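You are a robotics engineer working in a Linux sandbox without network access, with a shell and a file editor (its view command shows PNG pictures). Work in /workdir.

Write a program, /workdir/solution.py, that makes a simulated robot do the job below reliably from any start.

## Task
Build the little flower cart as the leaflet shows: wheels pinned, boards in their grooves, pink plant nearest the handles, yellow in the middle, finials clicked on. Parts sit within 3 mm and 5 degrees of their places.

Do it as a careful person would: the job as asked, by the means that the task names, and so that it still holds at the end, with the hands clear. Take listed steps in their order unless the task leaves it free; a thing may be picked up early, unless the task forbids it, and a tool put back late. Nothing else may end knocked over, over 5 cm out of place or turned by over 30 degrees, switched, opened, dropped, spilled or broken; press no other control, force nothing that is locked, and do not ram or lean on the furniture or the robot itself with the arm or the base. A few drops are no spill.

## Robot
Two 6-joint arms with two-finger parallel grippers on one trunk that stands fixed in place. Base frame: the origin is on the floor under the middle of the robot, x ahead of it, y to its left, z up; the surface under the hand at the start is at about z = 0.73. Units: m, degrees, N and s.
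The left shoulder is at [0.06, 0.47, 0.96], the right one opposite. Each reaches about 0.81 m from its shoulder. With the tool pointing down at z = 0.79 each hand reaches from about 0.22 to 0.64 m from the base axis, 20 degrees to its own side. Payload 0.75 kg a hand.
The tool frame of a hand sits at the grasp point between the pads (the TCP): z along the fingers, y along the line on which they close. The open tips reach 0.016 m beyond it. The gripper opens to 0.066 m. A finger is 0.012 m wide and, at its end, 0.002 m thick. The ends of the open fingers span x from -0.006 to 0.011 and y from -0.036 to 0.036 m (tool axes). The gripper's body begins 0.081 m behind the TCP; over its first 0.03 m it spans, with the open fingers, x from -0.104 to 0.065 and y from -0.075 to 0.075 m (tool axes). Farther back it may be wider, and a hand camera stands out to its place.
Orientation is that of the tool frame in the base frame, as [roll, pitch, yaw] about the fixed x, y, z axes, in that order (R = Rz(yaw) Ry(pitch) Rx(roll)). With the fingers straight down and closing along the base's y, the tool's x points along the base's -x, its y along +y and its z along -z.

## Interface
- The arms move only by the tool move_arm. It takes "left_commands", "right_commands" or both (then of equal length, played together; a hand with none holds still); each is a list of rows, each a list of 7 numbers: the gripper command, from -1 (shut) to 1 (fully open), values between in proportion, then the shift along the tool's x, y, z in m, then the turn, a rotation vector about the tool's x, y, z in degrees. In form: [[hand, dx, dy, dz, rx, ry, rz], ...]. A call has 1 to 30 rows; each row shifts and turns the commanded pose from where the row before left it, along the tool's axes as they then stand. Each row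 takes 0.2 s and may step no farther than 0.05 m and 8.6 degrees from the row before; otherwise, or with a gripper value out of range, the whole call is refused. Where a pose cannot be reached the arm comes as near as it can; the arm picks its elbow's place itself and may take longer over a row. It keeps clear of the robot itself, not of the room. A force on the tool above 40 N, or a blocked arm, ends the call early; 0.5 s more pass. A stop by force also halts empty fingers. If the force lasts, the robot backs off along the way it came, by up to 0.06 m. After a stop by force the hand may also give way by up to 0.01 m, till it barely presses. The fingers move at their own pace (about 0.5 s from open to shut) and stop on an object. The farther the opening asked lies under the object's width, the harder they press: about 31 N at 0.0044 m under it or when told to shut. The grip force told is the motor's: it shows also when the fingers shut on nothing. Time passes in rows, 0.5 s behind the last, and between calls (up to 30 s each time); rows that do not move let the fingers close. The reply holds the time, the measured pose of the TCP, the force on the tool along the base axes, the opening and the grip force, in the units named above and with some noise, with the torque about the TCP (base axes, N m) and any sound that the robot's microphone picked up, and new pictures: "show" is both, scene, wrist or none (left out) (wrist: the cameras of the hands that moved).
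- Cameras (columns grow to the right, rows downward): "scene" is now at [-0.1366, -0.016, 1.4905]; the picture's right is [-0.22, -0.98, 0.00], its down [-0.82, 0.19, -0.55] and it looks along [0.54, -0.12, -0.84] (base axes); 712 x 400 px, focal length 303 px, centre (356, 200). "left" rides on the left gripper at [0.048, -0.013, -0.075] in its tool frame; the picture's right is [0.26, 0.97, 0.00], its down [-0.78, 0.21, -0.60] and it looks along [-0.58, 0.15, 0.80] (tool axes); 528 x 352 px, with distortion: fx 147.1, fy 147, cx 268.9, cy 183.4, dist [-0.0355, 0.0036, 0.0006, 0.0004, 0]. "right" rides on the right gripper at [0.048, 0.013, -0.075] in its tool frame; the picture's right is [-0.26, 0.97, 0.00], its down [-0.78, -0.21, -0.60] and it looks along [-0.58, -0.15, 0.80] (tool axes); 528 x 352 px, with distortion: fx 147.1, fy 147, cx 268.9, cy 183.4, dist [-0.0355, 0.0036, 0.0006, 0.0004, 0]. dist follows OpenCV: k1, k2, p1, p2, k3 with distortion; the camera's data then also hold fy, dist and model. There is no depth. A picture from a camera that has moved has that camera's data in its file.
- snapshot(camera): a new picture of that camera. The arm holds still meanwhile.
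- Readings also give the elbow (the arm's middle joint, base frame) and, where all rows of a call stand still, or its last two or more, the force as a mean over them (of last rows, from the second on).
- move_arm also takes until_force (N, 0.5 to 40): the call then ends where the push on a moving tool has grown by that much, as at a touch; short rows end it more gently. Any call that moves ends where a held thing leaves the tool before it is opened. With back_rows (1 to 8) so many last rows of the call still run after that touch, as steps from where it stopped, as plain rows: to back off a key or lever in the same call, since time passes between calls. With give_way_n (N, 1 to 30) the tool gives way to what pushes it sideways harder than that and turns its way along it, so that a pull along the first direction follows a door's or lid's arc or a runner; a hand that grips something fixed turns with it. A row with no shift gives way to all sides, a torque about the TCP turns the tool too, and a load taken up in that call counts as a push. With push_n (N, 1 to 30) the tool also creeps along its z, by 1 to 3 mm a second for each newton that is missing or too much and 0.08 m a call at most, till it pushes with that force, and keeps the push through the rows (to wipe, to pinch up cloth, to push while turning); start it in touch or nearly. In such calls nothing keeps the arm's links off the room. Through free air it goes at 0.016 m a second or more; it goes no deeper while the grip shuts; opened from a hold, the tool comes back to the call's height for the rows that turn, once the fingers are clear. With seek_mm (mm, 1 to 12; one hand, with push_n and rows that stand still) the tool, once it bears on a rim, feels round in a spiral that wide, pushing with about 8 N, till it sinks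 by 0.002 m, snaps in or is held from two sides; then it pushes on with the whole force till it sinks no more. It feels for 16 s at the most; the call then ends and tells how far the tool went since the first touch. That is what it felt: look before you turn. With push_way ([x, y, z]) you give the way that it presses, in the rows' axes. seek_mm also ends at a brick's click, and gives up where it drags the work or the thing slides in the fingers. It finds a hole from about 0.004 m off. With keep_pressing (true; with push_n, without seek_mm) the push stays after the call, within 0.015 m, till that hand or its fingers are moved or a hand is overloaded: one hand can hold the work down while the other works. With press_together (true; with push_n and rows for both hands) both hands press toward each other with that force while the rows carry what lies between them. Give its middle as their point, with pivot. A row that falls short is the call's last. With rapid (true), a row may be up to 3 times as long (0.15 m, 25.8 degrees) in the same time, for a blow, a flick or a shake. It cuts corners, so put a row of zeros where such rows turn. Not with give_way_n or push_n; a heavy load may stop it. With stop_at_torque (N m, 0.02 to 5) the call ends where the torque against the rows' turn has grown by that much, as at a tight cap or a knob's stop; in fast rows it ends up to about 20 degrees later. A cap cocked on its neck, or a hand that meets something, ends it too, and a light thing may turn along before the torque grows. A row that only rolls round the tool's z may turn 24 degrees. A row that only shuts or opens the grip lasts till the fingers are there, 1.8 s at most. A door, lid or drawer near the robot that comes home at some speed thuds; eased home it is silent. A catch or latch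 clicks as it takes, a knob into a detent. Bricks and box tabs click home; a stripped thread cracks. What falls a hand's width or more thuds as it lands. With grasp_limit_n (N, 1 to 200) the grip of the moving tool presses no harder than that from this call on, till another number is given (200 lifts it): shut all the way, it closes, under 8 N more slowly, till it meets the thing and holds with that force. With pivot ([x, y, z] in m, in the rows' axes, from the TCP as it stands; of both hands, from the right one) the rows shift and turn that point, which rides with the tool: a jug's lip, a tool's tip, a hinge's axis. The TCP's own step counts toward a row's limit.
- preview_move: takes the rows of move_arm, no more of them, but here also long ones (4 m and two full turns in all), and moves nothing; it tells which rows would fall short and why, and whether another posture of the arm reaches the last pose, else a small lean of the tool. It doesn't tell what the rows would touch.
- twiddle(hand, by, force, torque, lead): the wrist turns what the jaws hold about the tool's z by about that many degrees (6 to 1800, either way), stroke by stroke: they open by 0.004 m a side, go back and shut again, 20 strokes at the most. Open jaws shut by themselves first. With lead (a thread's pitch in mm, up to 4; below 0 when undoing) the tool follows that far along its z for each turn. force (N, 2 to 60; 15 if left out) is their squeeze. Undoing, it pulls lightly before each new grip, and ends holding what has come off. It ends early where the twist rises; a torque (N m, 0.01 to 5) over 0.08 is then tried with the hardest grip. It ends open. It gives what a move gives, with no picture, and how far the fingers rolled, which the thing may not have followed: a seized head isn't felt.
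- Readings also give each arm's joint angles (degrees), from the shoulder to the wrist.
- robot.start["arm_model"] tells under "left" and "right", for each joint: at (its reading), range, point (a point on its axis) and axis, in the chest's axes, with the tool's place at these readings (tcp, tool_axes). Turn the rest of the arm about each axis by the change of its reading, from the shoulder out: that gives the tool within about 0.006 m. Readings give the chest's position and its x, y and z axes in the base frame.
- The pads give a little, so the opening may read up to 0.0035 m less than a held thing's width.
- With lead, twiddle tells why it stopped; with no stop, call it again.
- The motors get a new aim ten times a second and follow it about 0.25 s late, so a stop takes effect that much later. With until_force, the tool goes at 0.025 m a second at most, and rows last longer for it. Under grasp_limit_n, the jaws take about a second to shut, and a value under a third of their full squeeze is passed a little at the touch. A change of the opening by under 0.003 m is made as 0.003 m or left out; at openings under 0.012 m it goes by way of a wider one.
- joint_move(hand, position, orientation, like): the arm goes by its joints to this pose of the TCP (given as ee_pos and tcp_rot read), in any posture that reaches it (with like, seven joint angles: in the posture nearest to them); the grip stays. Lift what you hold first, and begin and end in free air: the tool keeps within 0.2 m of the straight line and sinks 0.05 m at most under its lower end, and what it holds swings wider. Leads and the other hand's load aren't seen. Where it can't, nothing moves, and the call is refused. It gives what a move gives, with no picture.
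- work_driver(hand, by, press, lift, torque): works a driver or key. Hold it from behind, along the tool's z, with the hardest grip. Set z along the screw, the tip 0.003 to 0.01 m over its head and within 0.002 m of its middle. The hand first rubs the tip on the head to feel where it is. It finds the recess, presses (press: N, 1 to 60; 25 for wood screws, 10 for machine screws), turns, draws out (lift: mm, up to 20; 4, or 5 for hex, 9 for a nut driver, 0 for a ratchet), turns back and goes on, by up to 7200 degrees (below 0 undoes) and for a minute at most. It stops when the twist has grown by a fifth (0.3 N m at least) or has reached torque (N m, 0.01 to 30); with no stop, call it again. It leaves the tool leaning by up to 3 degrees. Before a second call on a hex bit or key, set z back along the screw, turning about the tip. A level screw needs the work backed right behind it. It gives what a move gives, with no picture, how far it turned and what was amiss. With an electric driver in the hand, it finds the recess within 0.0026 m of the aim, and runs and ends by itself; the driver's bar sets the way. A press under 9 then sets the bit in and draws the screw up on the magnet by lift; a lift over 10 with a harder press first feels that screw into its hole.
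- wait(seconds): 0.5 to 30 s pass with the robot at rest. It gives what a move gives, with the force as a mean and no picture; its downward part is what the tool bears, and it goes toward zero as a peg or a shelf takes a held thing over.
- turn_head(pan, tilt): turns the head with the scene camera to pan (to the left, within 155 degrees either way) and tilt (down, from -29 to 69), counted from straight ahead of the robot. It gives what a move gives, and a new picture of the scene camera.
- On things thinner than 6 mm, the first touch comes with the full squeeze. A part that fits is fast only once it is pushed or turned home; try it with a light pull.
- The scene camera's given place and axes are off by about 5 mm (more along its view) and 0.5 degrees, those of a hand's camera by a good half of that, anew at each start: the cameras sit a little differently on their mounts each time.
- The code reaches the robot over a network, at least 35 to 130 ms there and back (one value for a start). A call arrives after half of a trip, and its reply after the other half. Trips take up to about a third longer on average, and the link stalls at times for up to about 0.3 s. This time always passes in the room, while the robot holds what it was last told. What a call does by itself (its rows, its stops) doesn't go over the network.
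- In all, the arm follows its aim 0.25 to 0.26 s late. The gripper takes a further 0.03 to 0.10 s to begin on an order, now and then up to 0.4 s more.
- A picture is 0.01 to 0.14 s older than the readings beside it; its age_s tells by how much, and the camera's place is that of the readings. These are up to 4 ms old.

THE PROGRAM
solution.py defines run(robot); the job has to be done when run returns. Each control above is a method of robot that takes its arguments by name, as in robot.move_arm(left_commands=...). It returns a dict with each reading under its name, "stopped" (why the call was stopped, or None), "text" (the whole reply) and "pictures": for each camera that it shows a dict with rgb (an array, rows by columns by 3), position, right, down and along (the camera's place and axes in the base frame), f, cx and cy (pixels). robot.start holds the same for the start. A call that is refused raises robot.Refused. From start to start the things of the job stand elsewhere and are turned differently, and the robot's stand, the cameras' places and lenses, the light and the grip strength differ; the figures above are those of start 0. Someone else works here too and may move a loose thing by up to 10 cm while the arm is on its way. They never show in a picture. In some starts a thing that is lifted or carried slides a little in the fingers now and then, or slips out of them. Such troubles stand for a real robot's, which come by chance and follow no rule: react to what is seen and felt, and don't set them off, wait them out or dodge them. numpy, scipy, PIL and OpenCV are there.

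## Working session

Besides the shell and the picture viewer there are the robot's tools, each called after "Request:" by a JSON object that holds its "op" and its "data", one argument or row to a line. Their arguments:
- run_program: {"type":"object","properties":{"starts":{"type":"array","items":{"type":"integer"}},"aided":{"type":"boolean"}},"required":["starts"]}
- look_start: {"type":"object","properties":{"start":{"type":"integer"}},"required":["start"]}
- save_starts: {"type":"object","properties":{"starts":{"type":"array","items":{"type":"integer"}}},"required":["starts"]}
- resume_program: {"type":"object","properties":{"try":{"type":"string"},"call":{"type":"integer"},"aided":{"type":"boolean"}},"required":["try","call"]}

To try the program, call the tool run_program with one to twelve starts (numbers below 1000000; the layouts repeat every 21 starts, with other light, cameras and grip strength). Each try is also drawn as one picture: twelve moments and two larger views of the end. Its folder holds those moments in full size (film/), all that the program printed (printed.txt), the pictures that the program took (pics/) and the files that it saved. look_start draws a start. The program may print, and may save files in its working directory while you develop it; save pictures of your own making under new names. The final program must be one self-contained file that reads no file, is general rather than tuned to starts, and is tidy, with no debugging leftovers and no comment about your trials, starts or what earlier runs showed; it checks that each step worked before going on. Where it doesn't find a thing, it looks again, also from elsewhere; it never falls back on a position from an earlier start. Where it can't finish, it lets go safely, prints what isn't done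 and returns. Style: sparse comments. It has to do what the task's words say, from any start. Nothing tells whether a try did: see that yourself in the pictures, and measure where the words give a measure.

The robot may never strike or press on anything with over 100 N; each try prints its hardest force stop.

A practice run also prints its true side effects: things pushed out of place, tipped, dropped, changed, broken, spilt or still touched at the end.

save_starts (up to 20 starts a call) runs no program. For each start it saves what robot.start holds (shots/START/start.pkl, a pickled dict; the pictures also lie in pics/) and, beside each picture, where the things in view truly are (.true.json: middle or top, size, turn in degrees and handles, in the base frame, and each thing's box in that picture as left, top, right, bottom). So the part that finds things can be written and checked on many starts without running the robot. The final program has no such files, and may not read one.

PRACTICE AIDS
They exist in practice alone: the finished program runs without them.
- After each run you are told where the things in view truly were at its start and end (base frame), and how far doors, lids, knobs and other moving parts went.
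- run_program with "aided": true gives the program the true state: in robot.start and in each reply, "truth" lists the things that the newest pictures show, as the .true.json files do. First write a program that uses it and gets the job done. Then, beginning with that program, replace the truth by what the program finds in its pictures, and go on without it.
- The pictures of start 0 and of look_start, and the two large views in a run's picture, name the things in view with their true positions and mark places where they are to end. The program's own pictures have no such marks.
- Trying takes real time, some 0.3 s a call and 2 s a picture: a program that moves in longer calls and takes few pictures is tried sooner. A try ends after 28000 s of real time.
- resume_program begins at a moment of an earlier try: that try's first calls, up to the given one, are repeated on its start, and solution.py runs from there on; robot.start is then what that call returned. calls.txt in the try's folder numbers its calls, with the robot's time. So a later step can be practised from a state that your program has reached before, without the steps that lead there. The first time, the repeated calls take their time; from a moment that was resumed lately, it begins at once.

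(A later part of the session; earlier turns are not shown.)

```bash
cd /workdir; cat dev/70_job.py; cat dev/50_arm.py
```

```text
# ---------------------------------------------------------------- the job

HANDED = ('wheel', 'side board', 'tail board', 'pole', 'canopy')  # passed from hand to hand if they lie the wrong way


class Job(Eyes):
    def __init__(self, robot):
        super().__init__(robot)
        self.station, self.attempt, self.tugged = None, None, np.zeros(3)
        self.clicked = self.checked = False

    def source(self, part):
        if part.held():
            return InHand(part.parent)
        out = EZ * 0.02
        if part.parent in self.racks:
            out[2] += part.parent.shape.high[2] + TABLE - put(part.pose(), part.shape.hull)[:, 2].min()
        elif part.parent:
            slot = min((s for s in self.slots if s.name == part.name),
                       key=lambda s: np.linalg.norm(self.slot_site(part, s).T - part.pose(), axis=0)[3])
            out = self.slot_site(part, slot).out
        return Site(part, part.pose(), out, True)

    def zone(self, T):
        """The room that the cart and the work on it take up."""
        return Shape([box(UNKNOWN, (-168, 128), (-62, 62), (0, 100)), box(UNKNOWN, (-10, 90), (-130, 130), (0, 100))]), T

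    def reserved(self):
        return [self.zone(self.cart.pose())] if self.cart.found() else []

    @staticmethod
    def spots(part, bodies, count):
        """Bare places on the table that are easy to reach, with their costs."""
        points = np.c_[lattice(np.arange(24, 58, 2), np.arange(-40, 50, 2)) / 100, np.full(17 * 45, TABLE + 0.01)]
        room = np.min([shape.distance(put(inv(T), points)) for shape, T in bodies], 0) - min(part.shape.radius, 0.06)
        handy = (0.33, 0.25), (0.33, -0.25), (0.22, 0)
        cost = np.min([(np.linalg.norm(points[:, :2] - spot, axis=1) / 0.12) ** 2 for spot in handy], 0)
        cost += (np.minimum(room - 0.04, 0) / 0.02) ** 2
        cost[room < 0.005] = np.inf
        if part.held():
            cost[np.linalg.norm(points - part.parent.shoulder, axis=1) > 0.7] = np.inf
        spots = []
        while len(spots) < count and cost.min() < np.inf:
            spots.append((cost.min(), points[cost.argmin()] * (1, 1, 0)))
            cost[np.linalg.norm(points - points[cost.argmin()], axis=1) < 0.07] = np.inf
        return spots

    def resting_sites(self, part, rests, keep_free, count):
        """Poses for a part on the table, as (cost, site to put it, site to take it again)."""
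        def clear(points):
            return gaps(bodies, np.r_[points, points * (1, 1, 0) + EZ * TABLE], 0).min() > 0.012

        bodies, outline = Room(self.arms[0], [part], keep_free, True).bodies, skin(part.shape, 0.02, 0)[:, :3]
        return [(cost + rest.cost, Site(part, T, EZ * 0.025), Site(part, T, EZ * 0.02, True))
                for cost, spot in self.spots(part, bodies, count) for rest in rests if rest.cost < FALLEN
                for T in pose(spot) @ rest.poses(part.shape, 20) if part.shape.radius < 0.06 or clear(put(T, outline))]

    def slot_site(self, part, slot):
        cart = self.cart.pose()
        return Site(part, cart @ slot.T, cart[:3, :3] @ slot.out * (slot.depth + slot.clear), slot=slot)

    @staticmethod
    def heed(sight):
        if sight.moved:
            raise Trouble(f'the {sight.moved[0].name} is not where it was')

    def grip(self, move):
        """Closes the fingers on a part; returns the pose of the tool that was aimed at."""
        arm, part, grasp = move.arm, move.part, move.grasp
        base = part.parent if isinstance(part.parent, Part) else part

        def aim(back):
            return part.pose() @ move.turns[0] @ grasp.T @ pose((0, 0, -back))

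        self.attempt = part, aim(0)[:3, :3]
        if not part.held():
            self.park(self.other(arm))
        arm.jaws(grasp.opening)
        self.go(arm, arm.reach(aim(grasp.back)))
        for back in (grasp.back - 0.02, 0):
            base.loosen(ON_TABLE / 8)
            sight = self.look(arm, part)
            if sight.presence(part) < (-0.1 if any(t.rides_on(base) for t in sight.found) else 0.4):
                part.inspected = base.inspected = False
                raise Trouble(f'the {part.name} is not where it was')
            self.heed(sight)
            if Room(arm, [part], (), True).clearance([arm.postures(aim(0))], PALM_BEADS) < -0.008:
                raise Trouble(f'the hand has no room at the {part.name}')
            arm.glide(aim(back))
        arm.grasp = grasp
        arm.jaws(grasp.width - 0.002 if part in self.racks else 0)
        if not max(grasp.width - SQUEEZE, SHUT) < arm.gap < grasp.width + 0.003 + abs(grasp.skew) * 0.0003:
            self.let_go(arm)
            part.inspected = False
            raise Trouble(f'missed the {part.name}')
        return aim(0)

    def take(self, move):
        arm, part, holder, aim = move.arm, move.part, move.part.parent, self.grip(move)
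        d = offset(pose(PAD), inv(arm.pose()) @ aim @ pose(PAD)) * (1, 0, 1, 0, 1, 0)
        part.set(arm, nudged(pose(PAD), d) @ pose(-PAD) @ inv(move.grasp.held), sigmas((1, 0.3, 0.8), (1.5, 3, 1.5)), PAD)
        arm.load, arm.mishaps, part.awry = part, 0, False
        arm.servo.weigh(0.2 + 10 * part.shape.radius)
        for slot in self.slots:
            slot.part = None if slot.part is part else slot.part
        if holder in self.arms:
            self.let_go(holder)
            self.park(holder)
        elif holder:
            holder.loosen(ON_TABLE / 5)
        arm.glide(shifted(arm.pose(), move.source.out), 0.008, holder is None)

    def let_go(self, arm):
        arm.load = None
        arm.servo.weigh(0.02)
        arm.jaws(arm.grasp.opening)
        arm.glide(arm.pose() @ pose((0, 0, -arm.grasp.back)))

    def set_down(self, arm, goal):
        part = arm.load
        sight = self.look(arm, part)
        if part is not self.cart and not part.awry:
            self.heed(sight)
        for height in (*np.arange(0.022, 0.009, -0.003)[:5 * part.awry], 0.007, 0.004, 0.0015, -0.001):
            tool = shifted(goal, EZ * height) @ inv(part.T)
            arm.glide(tool, 0.008, height > 0.005 and not part.awry)
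            if arm.miss(tool, PAD)[2] < -0.002:
                break
        part.set(None, shifted(goal, (part.pose() - goal)[:3, 3] * (1, 1, 0)), ON_TABLE / 3)
        self.let_go(arm)
        self.look(arm, part)
        if part.awry:
            part.lose()

    def carry(self, move):
        if move.arm.load is None:
            self.take(move)
        goal = move.target.T @ move.turns[1]
        self.go(move.arm, move.arm.reach(shifted(goal, move.target.out) @ inv(move.part.T)))
        return goal

    def best(self, routes):
        moves = cheapest(self.arms, routes)
        if moves is None:
            raise Trouble(f'no hand can get at the {routes[0][1][0][0].part.name}' if routes else 'the table is full')
        return moves[0]

    def set_aside(self, part, keep_free):
        """Puts a part down on a bare spot: as it can lie or, if the hold on it does not allow that, as it hangs."""
        def routes(rests):
            return [(cost, [(source, site)]) for cost, site, _ in self.resting_sites(part, rests, keep_free, 10)]

        self.inspect(part)
        source, rests = self.source(part), part.kind.rests
        if part.held() and not cheapest(self.arms, routes(rests)):
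            part.awry, rests = True, [Rest(ry(tilt) @ part.T[:3, :3], 360) for tilt in (180, 150, 210, 138, 222)]
        move = self.best(routes(rests))
        self.set_down(move.arm, self.carry(move))

    def cart_ways(self, station):
        """Ways for the chassis to the station, turning either way round, early, late or all along."""
        T = self.cart.pose()
        d, turning = offset(T, station)[:3], wrap(heading(station[:3, 0]) - heading(T[:3, 0]))
        for by, early in itertools.product((turning, turning - 360 * np.sign(turning)), (1, 0.3, 3)):
            if abs(by) < 215:
                steps = np.linspace(0, 1, 3 + int(abs(by) / 7 + np.linalg.norm(d) * 40))
                yield abs(by) * DEG + (early != 1) / 4, [pose(T[:3, 3] + d * k ** early, rz(by * k) @ T[:3, :3]) for k in steps]

    def large(self, besides):
        things = [t for t in self.world.solids() if t.shape.radius > 0.09 and t.parent is None and t is not besides]
        return [(t.shape, t.pose()) for t in things] + [(shape, pose()) for shape in self.world.strangers]

    def in_the_way(self, keep_free):
        return [part for part in self.loose() if part.found() and part.shape.radius < 0.09
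                and gaps(keep_free, part.middle()[None], part.shape.radius)[0] < 0.005]

    def choose_station(self):
        """The way, past the racks and the canopy, to where both hands can work on the cart."""
        fixed = self.large(self.cart)
        outline, zone, best = skin(CHASSIS, 0.03, 0)[:, :3], skin(self.zone(None)[0], 0.03, 0)[:, :3], (np.inf, None)
        xs, ys, yaws = (0.35, 0.365, 0.38), (0, -0.01, 0.01, -0.02, 0.02, -0.04), (-90, -80, -100, -70, -110)
        for x, y, yaw in itertools.product(xs, ys, yaws):
            T = pose((x, y, TABLE), rz(yaw))
            for cost, way in self.cart_ways(T):
                cost += ((x - 0.35) / 0.02) ** 2 + (y / 0.025) ** 2 + ((yaw + 90) / 12) ** 2
                if cost < best[0]:
                    points = np.concatenate([put(U, outline) for U in way[1:]] + [put(T, zone)])
                    cost += (max(0.012 - gaps(fixed, points, 0).min(), 0) / 0.004) ** 2
                    best = min(best, (cost, way), key=lambda option: option[0])
        return best[1]

    def bring_cart(self):
        """Sets aside what stands in the way and shifts the chassis, just above the table, to where it is built."""
        self.overview()
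        self.inspect(self.cart)
        way = self.choose_station()
        keep_free = [(CHASSIS, T) for T in way] + [self.zone(way[-1])]
        for part in self.in_the_way(keep_free):
            self.set_aside(part, keep_free)
        turning = sum(abs(offset(A, B)[5]) for A, B in zip(way, way[1:]))
        for leg in np.array_split(np.array(way[1:]), 1 + int(turning / DEG / 105)):
            lift = EZ * 0.005
            move = self.best([(0, [(Site(self.cart, self.cart.pose(), lift, True), Site(self.cart, leg[-1], lift))])])
            self.take(move)
            for T in leg:
                move.arm.glide(shifted(T, lift) @ inv(self.cart.T), 0.02)
            self.set_down(move.arm, leg[-1])
        self.station = way[-1]

    def routes(self, parts, slot):
        """The ways to the slot: straight there, or with a new hold after a stop on the table or in the other pin hole."""
        routes, holes = [], [s for s in self.slots if s is not slot and s.name == slot.name == 'linch pin' and not s.filled()]
        for part in parts:
            source, target = self.source(part), self.slot_site(part, slot)
            routes.append((0, [(source, target)]))
            if part.name not in HANDED:
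                stops = self.resting_sites(part, part.kind.rests, self.reserved(), 8)
                routes += [(4 + cost, [(source, down), (up, target)]) for cost, down, up in stops]
                for hole in (self.slot_site(part, s) for s in holes):
                    routes.append((8, [(source, hole), (hole, target)]))
                    routes += [(12 + cost, [(source, down), (up, hole), (hole, target)]) for cost, down, up in stops]
        return routes

    def hand_over(self, part, slot):
        """Picks up a part that lies the wrong way and holds it out to the other hand; returns that hand's move."""
        if not part.held():
            source = self.source(part)
            self.take(self.best([(0, [(source, source)])]))
        giver, target, routes = part.parent, self.slot_site(part, slot), []
        for bearing, tilt, roll in itertools.product((60, 90, 120), (35, 50, 65), range(0, 360, 30)):
            tool = pose((0.38, 0, 1.02), rz(-bearing * np.sign(giver.shoulder[1])) @ ry(180 - tilt) @ rz(roll))
            if giver.strain(tool) < 10:
                routes.append((giver.strain(tool), [(Site(part, tool @ part.T, EZ * 0.005, True, giver=giver), target)]))
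        move = self.best(routes)
        self.park(move.arm)
        self.go(giver, giver.reach(move.source.T @ inv(part.T)))
        part.unsettle()
        self.look(giver, part)
        return move

    def drag(self, part, goal):
        """The ways to drag a large thing: held itself, or towed by a pole that stands in it if it will follow in line."""
        by, handles = offset(part.T, goal)[:3], [(0, part)]
        for pole in self.parts:
            if pole.parent is part and pole.name == 'pole':
                line = unit(offset(part.T, pole.pose())[:3])
                handles += [(6, pole)] * bool(by @ line > 0 and np.linalg.norm(cross(by, line)) < 0.018)
        return [(cost, [(Site(handle, handle.pose(), DRAGGED, True), Site(handle, shifted(handle.pose(), by), DRAGGED, True))])
                for cost, handle in handles]

    def crowding(self, part, goal, sparing):
        """The room that a large thing sweeps on its way to a goal, and the small things in it."""
        swept = [(part.shape, T) for T in np.linspace(part.T, goal, 4)[1:]]
        return swept, [other for other in self.in_the_way(swept) if other is not sparing]

    def tug(self, part, goal, sparing=None):
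        """Drags a large thing over the table."""
        swept, others = self.crowding(part, goal, sparing)
        for other in others:
            self.set_aside(other, swept + self.reserved())
        by, move = offset(part.pose(), goal)[:3], self.best(self.drag(part, goal))
        self.grip(move)
        before = part.T
        move.arm.glide(shifted(move.arm.pose(), by + DRAGGED), 0.008, False)
        part.set(None, shifted(before, by), ON_TABLE / 2)
        self.let_go(move.arm)
        self.look(move.arm, part)
        if part in self.racks:
            self.tugged = self.tugged + offset(before, part.T)[:3]

    def tugs(self, part, sparing):
        """The places that a large thing can be dragged to, with their costs."""
        around = self.large(part) + self.reserved() * (part is not self.cart)
        around += [(sparing.shape, sparing.pose())] * (sparing.parent is None and sparing is not part)
        outline = skin(part.shape, 0.01, 0)[:, :3]
        least = min(gaps(around, put(part.T, outline), 0).min(), 0.004)
        for R in ROUND[::3]:
            for length in (0.025, 0.05, 0.075, 0.1):
                goal = shifted(part.T, R[:, 0] * length)
                if gaps(around, put(goal, outline), 0).min() < least:
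                    break
                yield 0.5 + 4 * (part is self.cart) + length / 0.04 + 1.5 * len(self.crowding(part, goal, sparing)[1]), goal

    def access(self, part, other=None, T=None):
        """How hard a part is to get at, or would be with another thing at T."""
        other = other or self.head
        kept, other.T = other.T, T
        source = self.source(part)
< truncated lines 292-446 >
... 0.27 and Room(arm).clearance([arm.posture()], arm.beads()) < 0.004:
                with contextlib.suppress(Trouble):
                    arm.glide(shifted(arm.pose(), EZ * 0.03) if arm.load else arm.pose() @ pose((0, 0, -0.03)), free=False)
        for arm in self.arms:
            arm.mishaps += 1
            if arm.load and (arm.load.awry or arm.mishaps > 2):
                arm.load.awry = True
                arm.load.set(arm, inv(arm.grasp.held), sigmas(1, 1), PAD)
                self.park(self.other(arm))
                self.set_aside(arm.load, self.reserved())
        for part in self.loose():
            part.inspected &= part.shape.radius > 0.03
        self.overview()
        wanted = [slot.name for slot in self.slots if not slot.filled() and not self.astray()][:1]
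        for arm in self.arms:
            if arm.load and arm.load.name not in wanted:
                self.set_aside(arm.load, self.reserved())

    def build(self):
        failures, told, troubled = collections.Counter(), set(), False
        while max(failures.values(), default=0) < 12:
            words, action = next(self.undone(), ('', None))
            if action is None:
                return
            try:
                self.attempt = None
                (self.recover if troubled and self.surveyed else action)()
                troubled = False
            except Exception as trouble:
                if str(trouble) not in told:
                    print(f'Trouble with {words}: {trouble}')
                told.add(str(trouble))
                if self.attempt:
                    self.attempt[0].shunned.append(self.attempt[1])
                failures[words], troubled = failures[words] + (4 if isinstance(trouble, Missing) else 1), True

    def give_up(self):
        """Sets down what the hands hold and takes them away."""
        for arm in self.arms:
                if arm.load:
                    self.set_aside(arm.load, [])
                self.park(arm)


def run(robot):
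    job = Job(robot)
    job.build()
    left = [words for words, _ in job.undone()]
    if left:
        job.give_up()
    print('Not done: ' + ', '.join(left) if left else 'The flower cart is built.')


# ---------------------------------------------------------------- the arms

UPPER, FORE, HAND, KINK = np.hypot(0.3, 0.06), 0.3, 0.1997, np.arctan2(0.06, 0.3) / DEG
LOWEST, HIGHEST = np.array([[-150, -90, 27, -120, 14, -168], [150, 68.8, 165, 120, 118, 168]])
LEEWAY = np.array([3, 1.3, 3, 3, 3, 3])
LEVER = np.array([9, 9, 6, 3.5, 3.5, 1.5]) * MM
SAG = np.array([0, 1.92, 1.5, 7.2, 4.4, 0])
PAD, WIDEST, SHUT, SQUEEZE = np.array([3.4, 0, 16]) * MM, 0.066, 0.001, 0.0045


class Trouble(Exception):
    """A step did not work out; it may be tried anew."""


class Missing(Trouble):
    """A search of the whole table has not turned up a part."""


class Halted(Trouble):
    """The robot ended a move early."""


def chain(shoulder, q):
    """Each joint's axis and place, and the tool's pose."""
    A = rz(q[0])
    elbow = shoulder + A @ ry(q[1] + KINK)[:, 2] * UPPER
    B = A @ ry(q[1] + q[2] - 90)
    wrist = elbow + B[:, 0] * FORE
    C = B @ rx(q[3]) @ ry(q[4])
    axes = np.array([EZ, A[:, 1], A[:, 1], B[:, 0], C[:, 1], C[:, 0]])
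    return axes, np.array([shoulder, shoulder, elbow, wrist, wrist, wrist]), pose(wrist + C[:, 0] * HAND, C @ rx(q[5]) @ ry(90))


def solve(shoulder, T):
    """The joint angles for poses of the tool, with the wrist bent downward; NaN where it is too far."""
    x, y, z, p = np.moveaxis(T[..., :3, :], -1, 0)
    w = p - z * HAND - shoulder
    d = np.linalg.norm(w, axis=-1)
    d = np.where((d > 0.1) & (d < UPPER + FORE), d, np.nan)
    lean = np.arccos(w[..., 2] / d) - np.arccos((UPPER ** 2 + d * d - FORE ** 2) / (2 * UPPER * d))
    bend = np.arccos((d * d - UPPER ** 2 - FORE ** 2) / (2 * UPPER * FORE))
    side = unit(cross(EZ, w))
    ahead = cross(side, EZ) * np.sin(lean + bend)[..., None] + EZ * np.cos(lean + bend)[..., None]
    zs, zu, za, ya, xa = ((a * b).sum(-1) for a, b in ((z, side), (z, cross(ahead, side)), (z, ahead), (y, ahead), (x, ahead)))
    return np.stack([np.arctan2(w[..., 1], w[..., 0]), lean - KINK * DEG, bend + KINK * DEG,
                     np.arctan2(zs, -zu), np.arccos(np.clip(za, -1, 1)), np.arctan2(ya, -xa)], -1) / DEG


def told_pose(reply, side):
    return pose(reply[side + '_ee_pos'], Rotation.from_euler('xyz', reply[side + '_tcp_rot'], degrees=True).as_matrix())


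class Servo:
    """How far the joints stay behind their orders, from weight and friction; refined with every free move."""

    def __init__(self):
        self.k, self.P = np.zeros(13), np.diag([0.05] * 12 + [0.02]) ** 2

    def weigh(self, sigma):
        self.k[12] = self.P[12] = self.P[:, 12] = 0
        self.P[12, 12] = sigma ** 2

    def terms(self, q, way):
        axes, places, T = chain(np.zeros(3), q)
        arm = -cross(axes, places[3] + 0.06 * T[:3, 2] - places)[:, 2]
        upper = 0.55 * np.hypot(*places[2, :2]) * np.sign(q[1] + KINK) * np.eye(6)[1]
        give = way * (0, 1.19, 0, 0, 0, 0) - SAG
        newton = -cross(axes, T[:3, 3] - places)[:, 2] * give / 13
        return give * (arm + upper) + way * (0.15, 0.13, 0.41, 0.14, 0.19, 0.2), np.c_[np.eye(6), np.diag(way), newton]

    def lag(self, q, way):
        usual, H = self.terms(q, way)
        return usual + H @ self.k

    def learn(self, q, way, lag):
        axes, places, T = chain(np.zeros(3), q)
        scatter = np.linalg.solve(np.c_[cross(axes, T[:3, 3] - places), axes].T, np.diag(sigmas(0.35, 0.15))) / DEG
        H, surprise = self.terms(q, way)[1], lag - self.lag(q, way)
        self.P[:6, :6] += np.eye(6) * 0.006 ** 2
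        S = H @ self.P @ H.T + scatter @ scatter.T + np.diag(np.where(abs(way) < 1, 1, 0.03) ** 2)
        K = np.linalg.solve(S, H @ self.P).T
        if surprise @ np.linalg.solve(S, surprise) < 40:
            self.k, self.P = self.k + K @ surprise, self.P - K @ S @ K.T


class Arm:
    """An arm whose true posture is its reading plus estimated offsets."""

    DRIFT = sigmas(1.0, 0.3)

    def __init__(self, world, robot, side):
        self.world, self.robot, self.side = world, robot, side
        s = 1 if side == 'left' else -1
        self.signs = np.array([-s, 1, 1, -s, 1, -s])
        self.shoulder = np.array([0.06, s * 0.47, 0.96])
        self.offsets, self.drift = np.zeros(6), np.zeros(6)
        self.k_offsets, self.k_drift = world.allot(np.array([1.0, 1.0, 1.2, 3, 3, 3]) * DEG), world.allot(self.DRIFT)
        axes = [[s * 0.2566, -0.7755, -0.5769], [0.9665, s * 0.2049, s * 0.1544], [0, -0.5972, 0.8021]]
        self.mount = pose((0.048, -s * 0.013, -0.075), Rotation.from_matrix(axes).as_matrix())
        self.camera = Thing(world, side, None, self, self.mount, sigmas(2.5, 0.4))
        self.palm = Thing(world, 'palm', PALM, self, pose())
        self.fingers = [Thing(world, 'finger', shape, self, pose()) for shape in FINGERS]
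        self.load = self.grasp = self.q = self.command = None
        self.grip, self.mishaps, self.view = 1.0, 0, View(robot.start['pictures'][side])
        self.servo, self.way = Servo(), np.zeros(6)
        self.read(robot.start)
        world.arms.append(self)

    def read(self, reply):
        self.gap = reply[self.side + '_finger_gap']
        for s, finger in zip((-1, 1), self.fingers):
            finger.T = pose((0, s * self.gap / 2, 0))
        self.stands_at(told_pose(reply, self.side), np.delete(reply[self.side + '_joint angles'], 2) * self.signs)

    def stands_at(self, T, roughly=None):
        q = solve(self.shoulder, T)
        if roughly is not None and not abs(q - roughly).max() < 5:
            q = roughly
        kept = 1 if self.q is None else np.exp(-np.linalg.norm((q - self.q) * LEVER) / 0.4)
        P, k = self.world.P, self.k_drift
        P[k] *= kept
        P[:, k] *= kept
        P[k, k] += np.diag(self.DRIFT ** 2) * (1 - kept ** 2)
        self.q, self.drift, self.known = q, self.drift * kept, None

    def amend(self, d):
        self.offsets = self.offsets + d[self.k_offsets] / DEG
        self.drift, self.known = self.drift + d[self.k_drift], None

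    def unsettle(self):
        for k, sigma in ((self.k_offsets, np.array([0.3, 0.3, 0.3, 1, 1, 1]) * DEG), (self.k_drift, self.DRIFT * 1.5)):
            self.world.P[k, k] += np.diag(sigma ** 2)
        self.camera.loosen(sigmas(0.5, 0.1))

    def posture(self):
        return self.q + self.offsets

    def tool(self, posture):
        return nudged(chain(self.shoulder, posture)[2], self.drift)

    def pose(self):
        if self.known is None:
            self.known = self.tool(self.posture())
        return self.known

    def jacobian(self):
        axes, places, T = chain(self.shoulder, self.posture())
        J = np.zeros((6, World.SIZE))
        J[:, self.k_offsets] = np.c_[cross(axes, T[:3, 3] - places), axes].T
        J[:, self.k_drift] = np.eye(6)
        return J

    def postures(self, tools):
        """The postures for true poses of the tool."""
        T = tools.copy()
        T[..., :3, :3], T[..., :3, 3] = turn(-self.drift[3:]) @ T[..., :3, :3], T[..., :3, 3] - self.drift[:3]
        return solve(self.shoulder, T)

    def reach(self, T):
        q = self.postures(T)
        return q if ((q > LOWEST - 5) & (q - self.offsets < HIGHEST + LEEWAY)).all() else None

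    def strain(self, tools):
        """How awkward poses of the tool are; infinite if out of reach."""
        q = self.postures(tools)
        over = np.maximum(LOWEST + (10, 10, 16, 50, 22, 25) - q, q - HIGHEST + (10, 12, 10, 50, 15, 25))
        cost = np.maximum(0, over) ** 2 @ (0.01, 0.01, 0.004, 0.0004, 0.003, 0.002) + (q[..., 5] / 200) ** 2
        return np.where(((q > LOWEST) & (q - self.offsets < HIGHEST)).all(-1), cost + 3 * (1 + tools[..., 2, 2]), np.inf)

    def links(self, posture):
        _, places, _ = chain(self.shoulder, posture)
        return [(LINK, pose(a, frame(b - a))) for a, b in (places[1:3], places[2:4])]

    def bodies(self, T):
        """The hand and the links with the tool at T."""
        posture = self.reach(T)
        return [(t.shape, T @ t.T) for t in (self.palm, *self.fingers)] + ([] if posture is None else self.links(posture))

    def beads(self):
        return hand_beads(self.gap, self.load and (self.load.shape, self.load.T))

    def call(self, control, **arguments):
        try:
            reply = getattr(self.robot, control)(**arguments)
        except self.robot.Refused as refusal:
            self.world.berth = min(self.world.berth + 0.005, 0.04)
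            raise Trouble(f'{self.side} arm: {refusal}')
        for arm in self.world.arms:
            arm.read(reply)
        self.world.snaps += reply['text'].partition('heard:')[2].partition('\n')[0].count('snap')
        if reply['stopped']:
            self.command = None
            raise Halted(f'{self.side} arm: {reply["stopped"]}')
        return reply

    def rows(self, rows):
        return self.call('move_arm', **{self.side + '_commands': rows})

    def order(self, command):
        T = chain(self.shoulder, command)[2]
        self.call('joint_move', hand=self.side, position=T[:3, 3].tolist(), like=np.insert(command * self.signs, 2, 0).tolist(),
                  orientation=Rotation.from_matrix(T[:3, :3]).as_euler('xyz', degrees=True).tolist())
        self.command = command

    def relax(self):
        """Orders the arm to where it is, so that it neither presses nor creeps."""
        self.way = np.zeros(6)
        self.order(self.q + self.servo.lag(self.q, self.way))

    def step(self, posture, free=True):
        """A short move to a true posture. Friction is taken up first in the joints that turn back."""
        target = posture - self.offsets
        way = np.clip((target - self.q) * LEVER / 0.0003, -1, 1)
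        if (abs(way - self.way) * (0, 1, 0.5, 0, 0, 0)).max() > 0.8:
            self.order(self.q + self.servo.lag(self.q, way * (0, 0.75, 0.5, 0, 0, 0)))
        self.way = way
        self.order(target + self.servo.lag(target, way))
        if free:
            self.servo.learn(target, way, self.command - self.q)

    def follow(self, postures):
        """A long move through true postures, one a row."""
        if self.command is None:
            self.command = self.q
            self.relax()
        targets, rows = np.array(postures) - self.offsets, []
        ways = np.clip(np.diff([self.q, *targets], axis=0) * LEVER / 0.0003, -1, 1)
        A = chain(self.shoulder, self.command)[2]
        for target, way in zip([self.q, *targets[:-1]], [ways[0], *ways[:-1]]):
            d = offset(A, chain(self.shoulder, target + self.servo.lag(target, way))[2])
            n = int(max(np.linalg.norm(d[:3]) / 0.048, np.linalg.norm(d[3:]) / DEG / 8.3)) + 1
            steps = [inv(nudged(A, d * i / n)) @ nudged(A, d * (i + 1) / n) for i in range(n)]
            rows += [[self.grip, *step[:3, 3].tolist(), *(rotvec(step) / DEG).tolist()] for step in steps]
            A, self.way = nudged(A, d), way
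        for i in range(0, len(rows), 30):
            self.rows(rows[i:i + 30])
        self.step(postures[-1])

    def glide(self, T, stride=0.012, free=True):
        """Goes straight to a true pose of the tool, in steps."""
        A = self.pose()
        d = offset(A, T)
        n = int(max(np.linalg.norm(d[:3]), 0.15 * np.linalg.norm(d[3:])) / stride) + 1
        postures = [self.reach(nudged(A, d * (i + 1) / n)) for i in range(n)]
        if any(q is None for q in postures):
            raise Trouble(f'the {self.side} arm cannot reach so far')
        for q in postures:
            self.step(q, free)

    def press(self, posture, newtons):
        """Bears straight down on what the fingers touch in this posture."""
        axes, places, T = chain(self.shoulder, posture)
        target, give = posture - self.offsets, -cross(axes, T[:3, 3] - places)[:, 2] * SAG / 13 * newtons
        self.way = np.clip(give * LEVER / 0.0003, -1, 1)
        self.order(target + self.servo.lag(target, self.way) + give)

    def miss(self, T, points):
        """How far points on the tool are from where they would be at the pose T."""
        return put(T, points) - put(self.pose(), points)

    def check_hold(self):
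        part = self.load
        if self.gap < SHUT:
            self.load, part.awry = None, True
            part.lose()
            self.servo.weigh(0.02)
            raise Trouble(f'the {part.name} slipped out')
        if self.gap < self.grasp.width - SQUEEZE:
            part.awry = True
            raise Trouble(f'the {part.name} has slid in the fingers')

    def jaws(self, gap):
        self.grip = float(np.clip(2 * gap / WIDEST - 1, -1, 1))
        self.rows([[self.grip, 0, 0, 0, 0, 0, 0]])

    def open_wide(self):
        if self.grip < 1 and not self.load:
            self.jaws(WIDEST)
```

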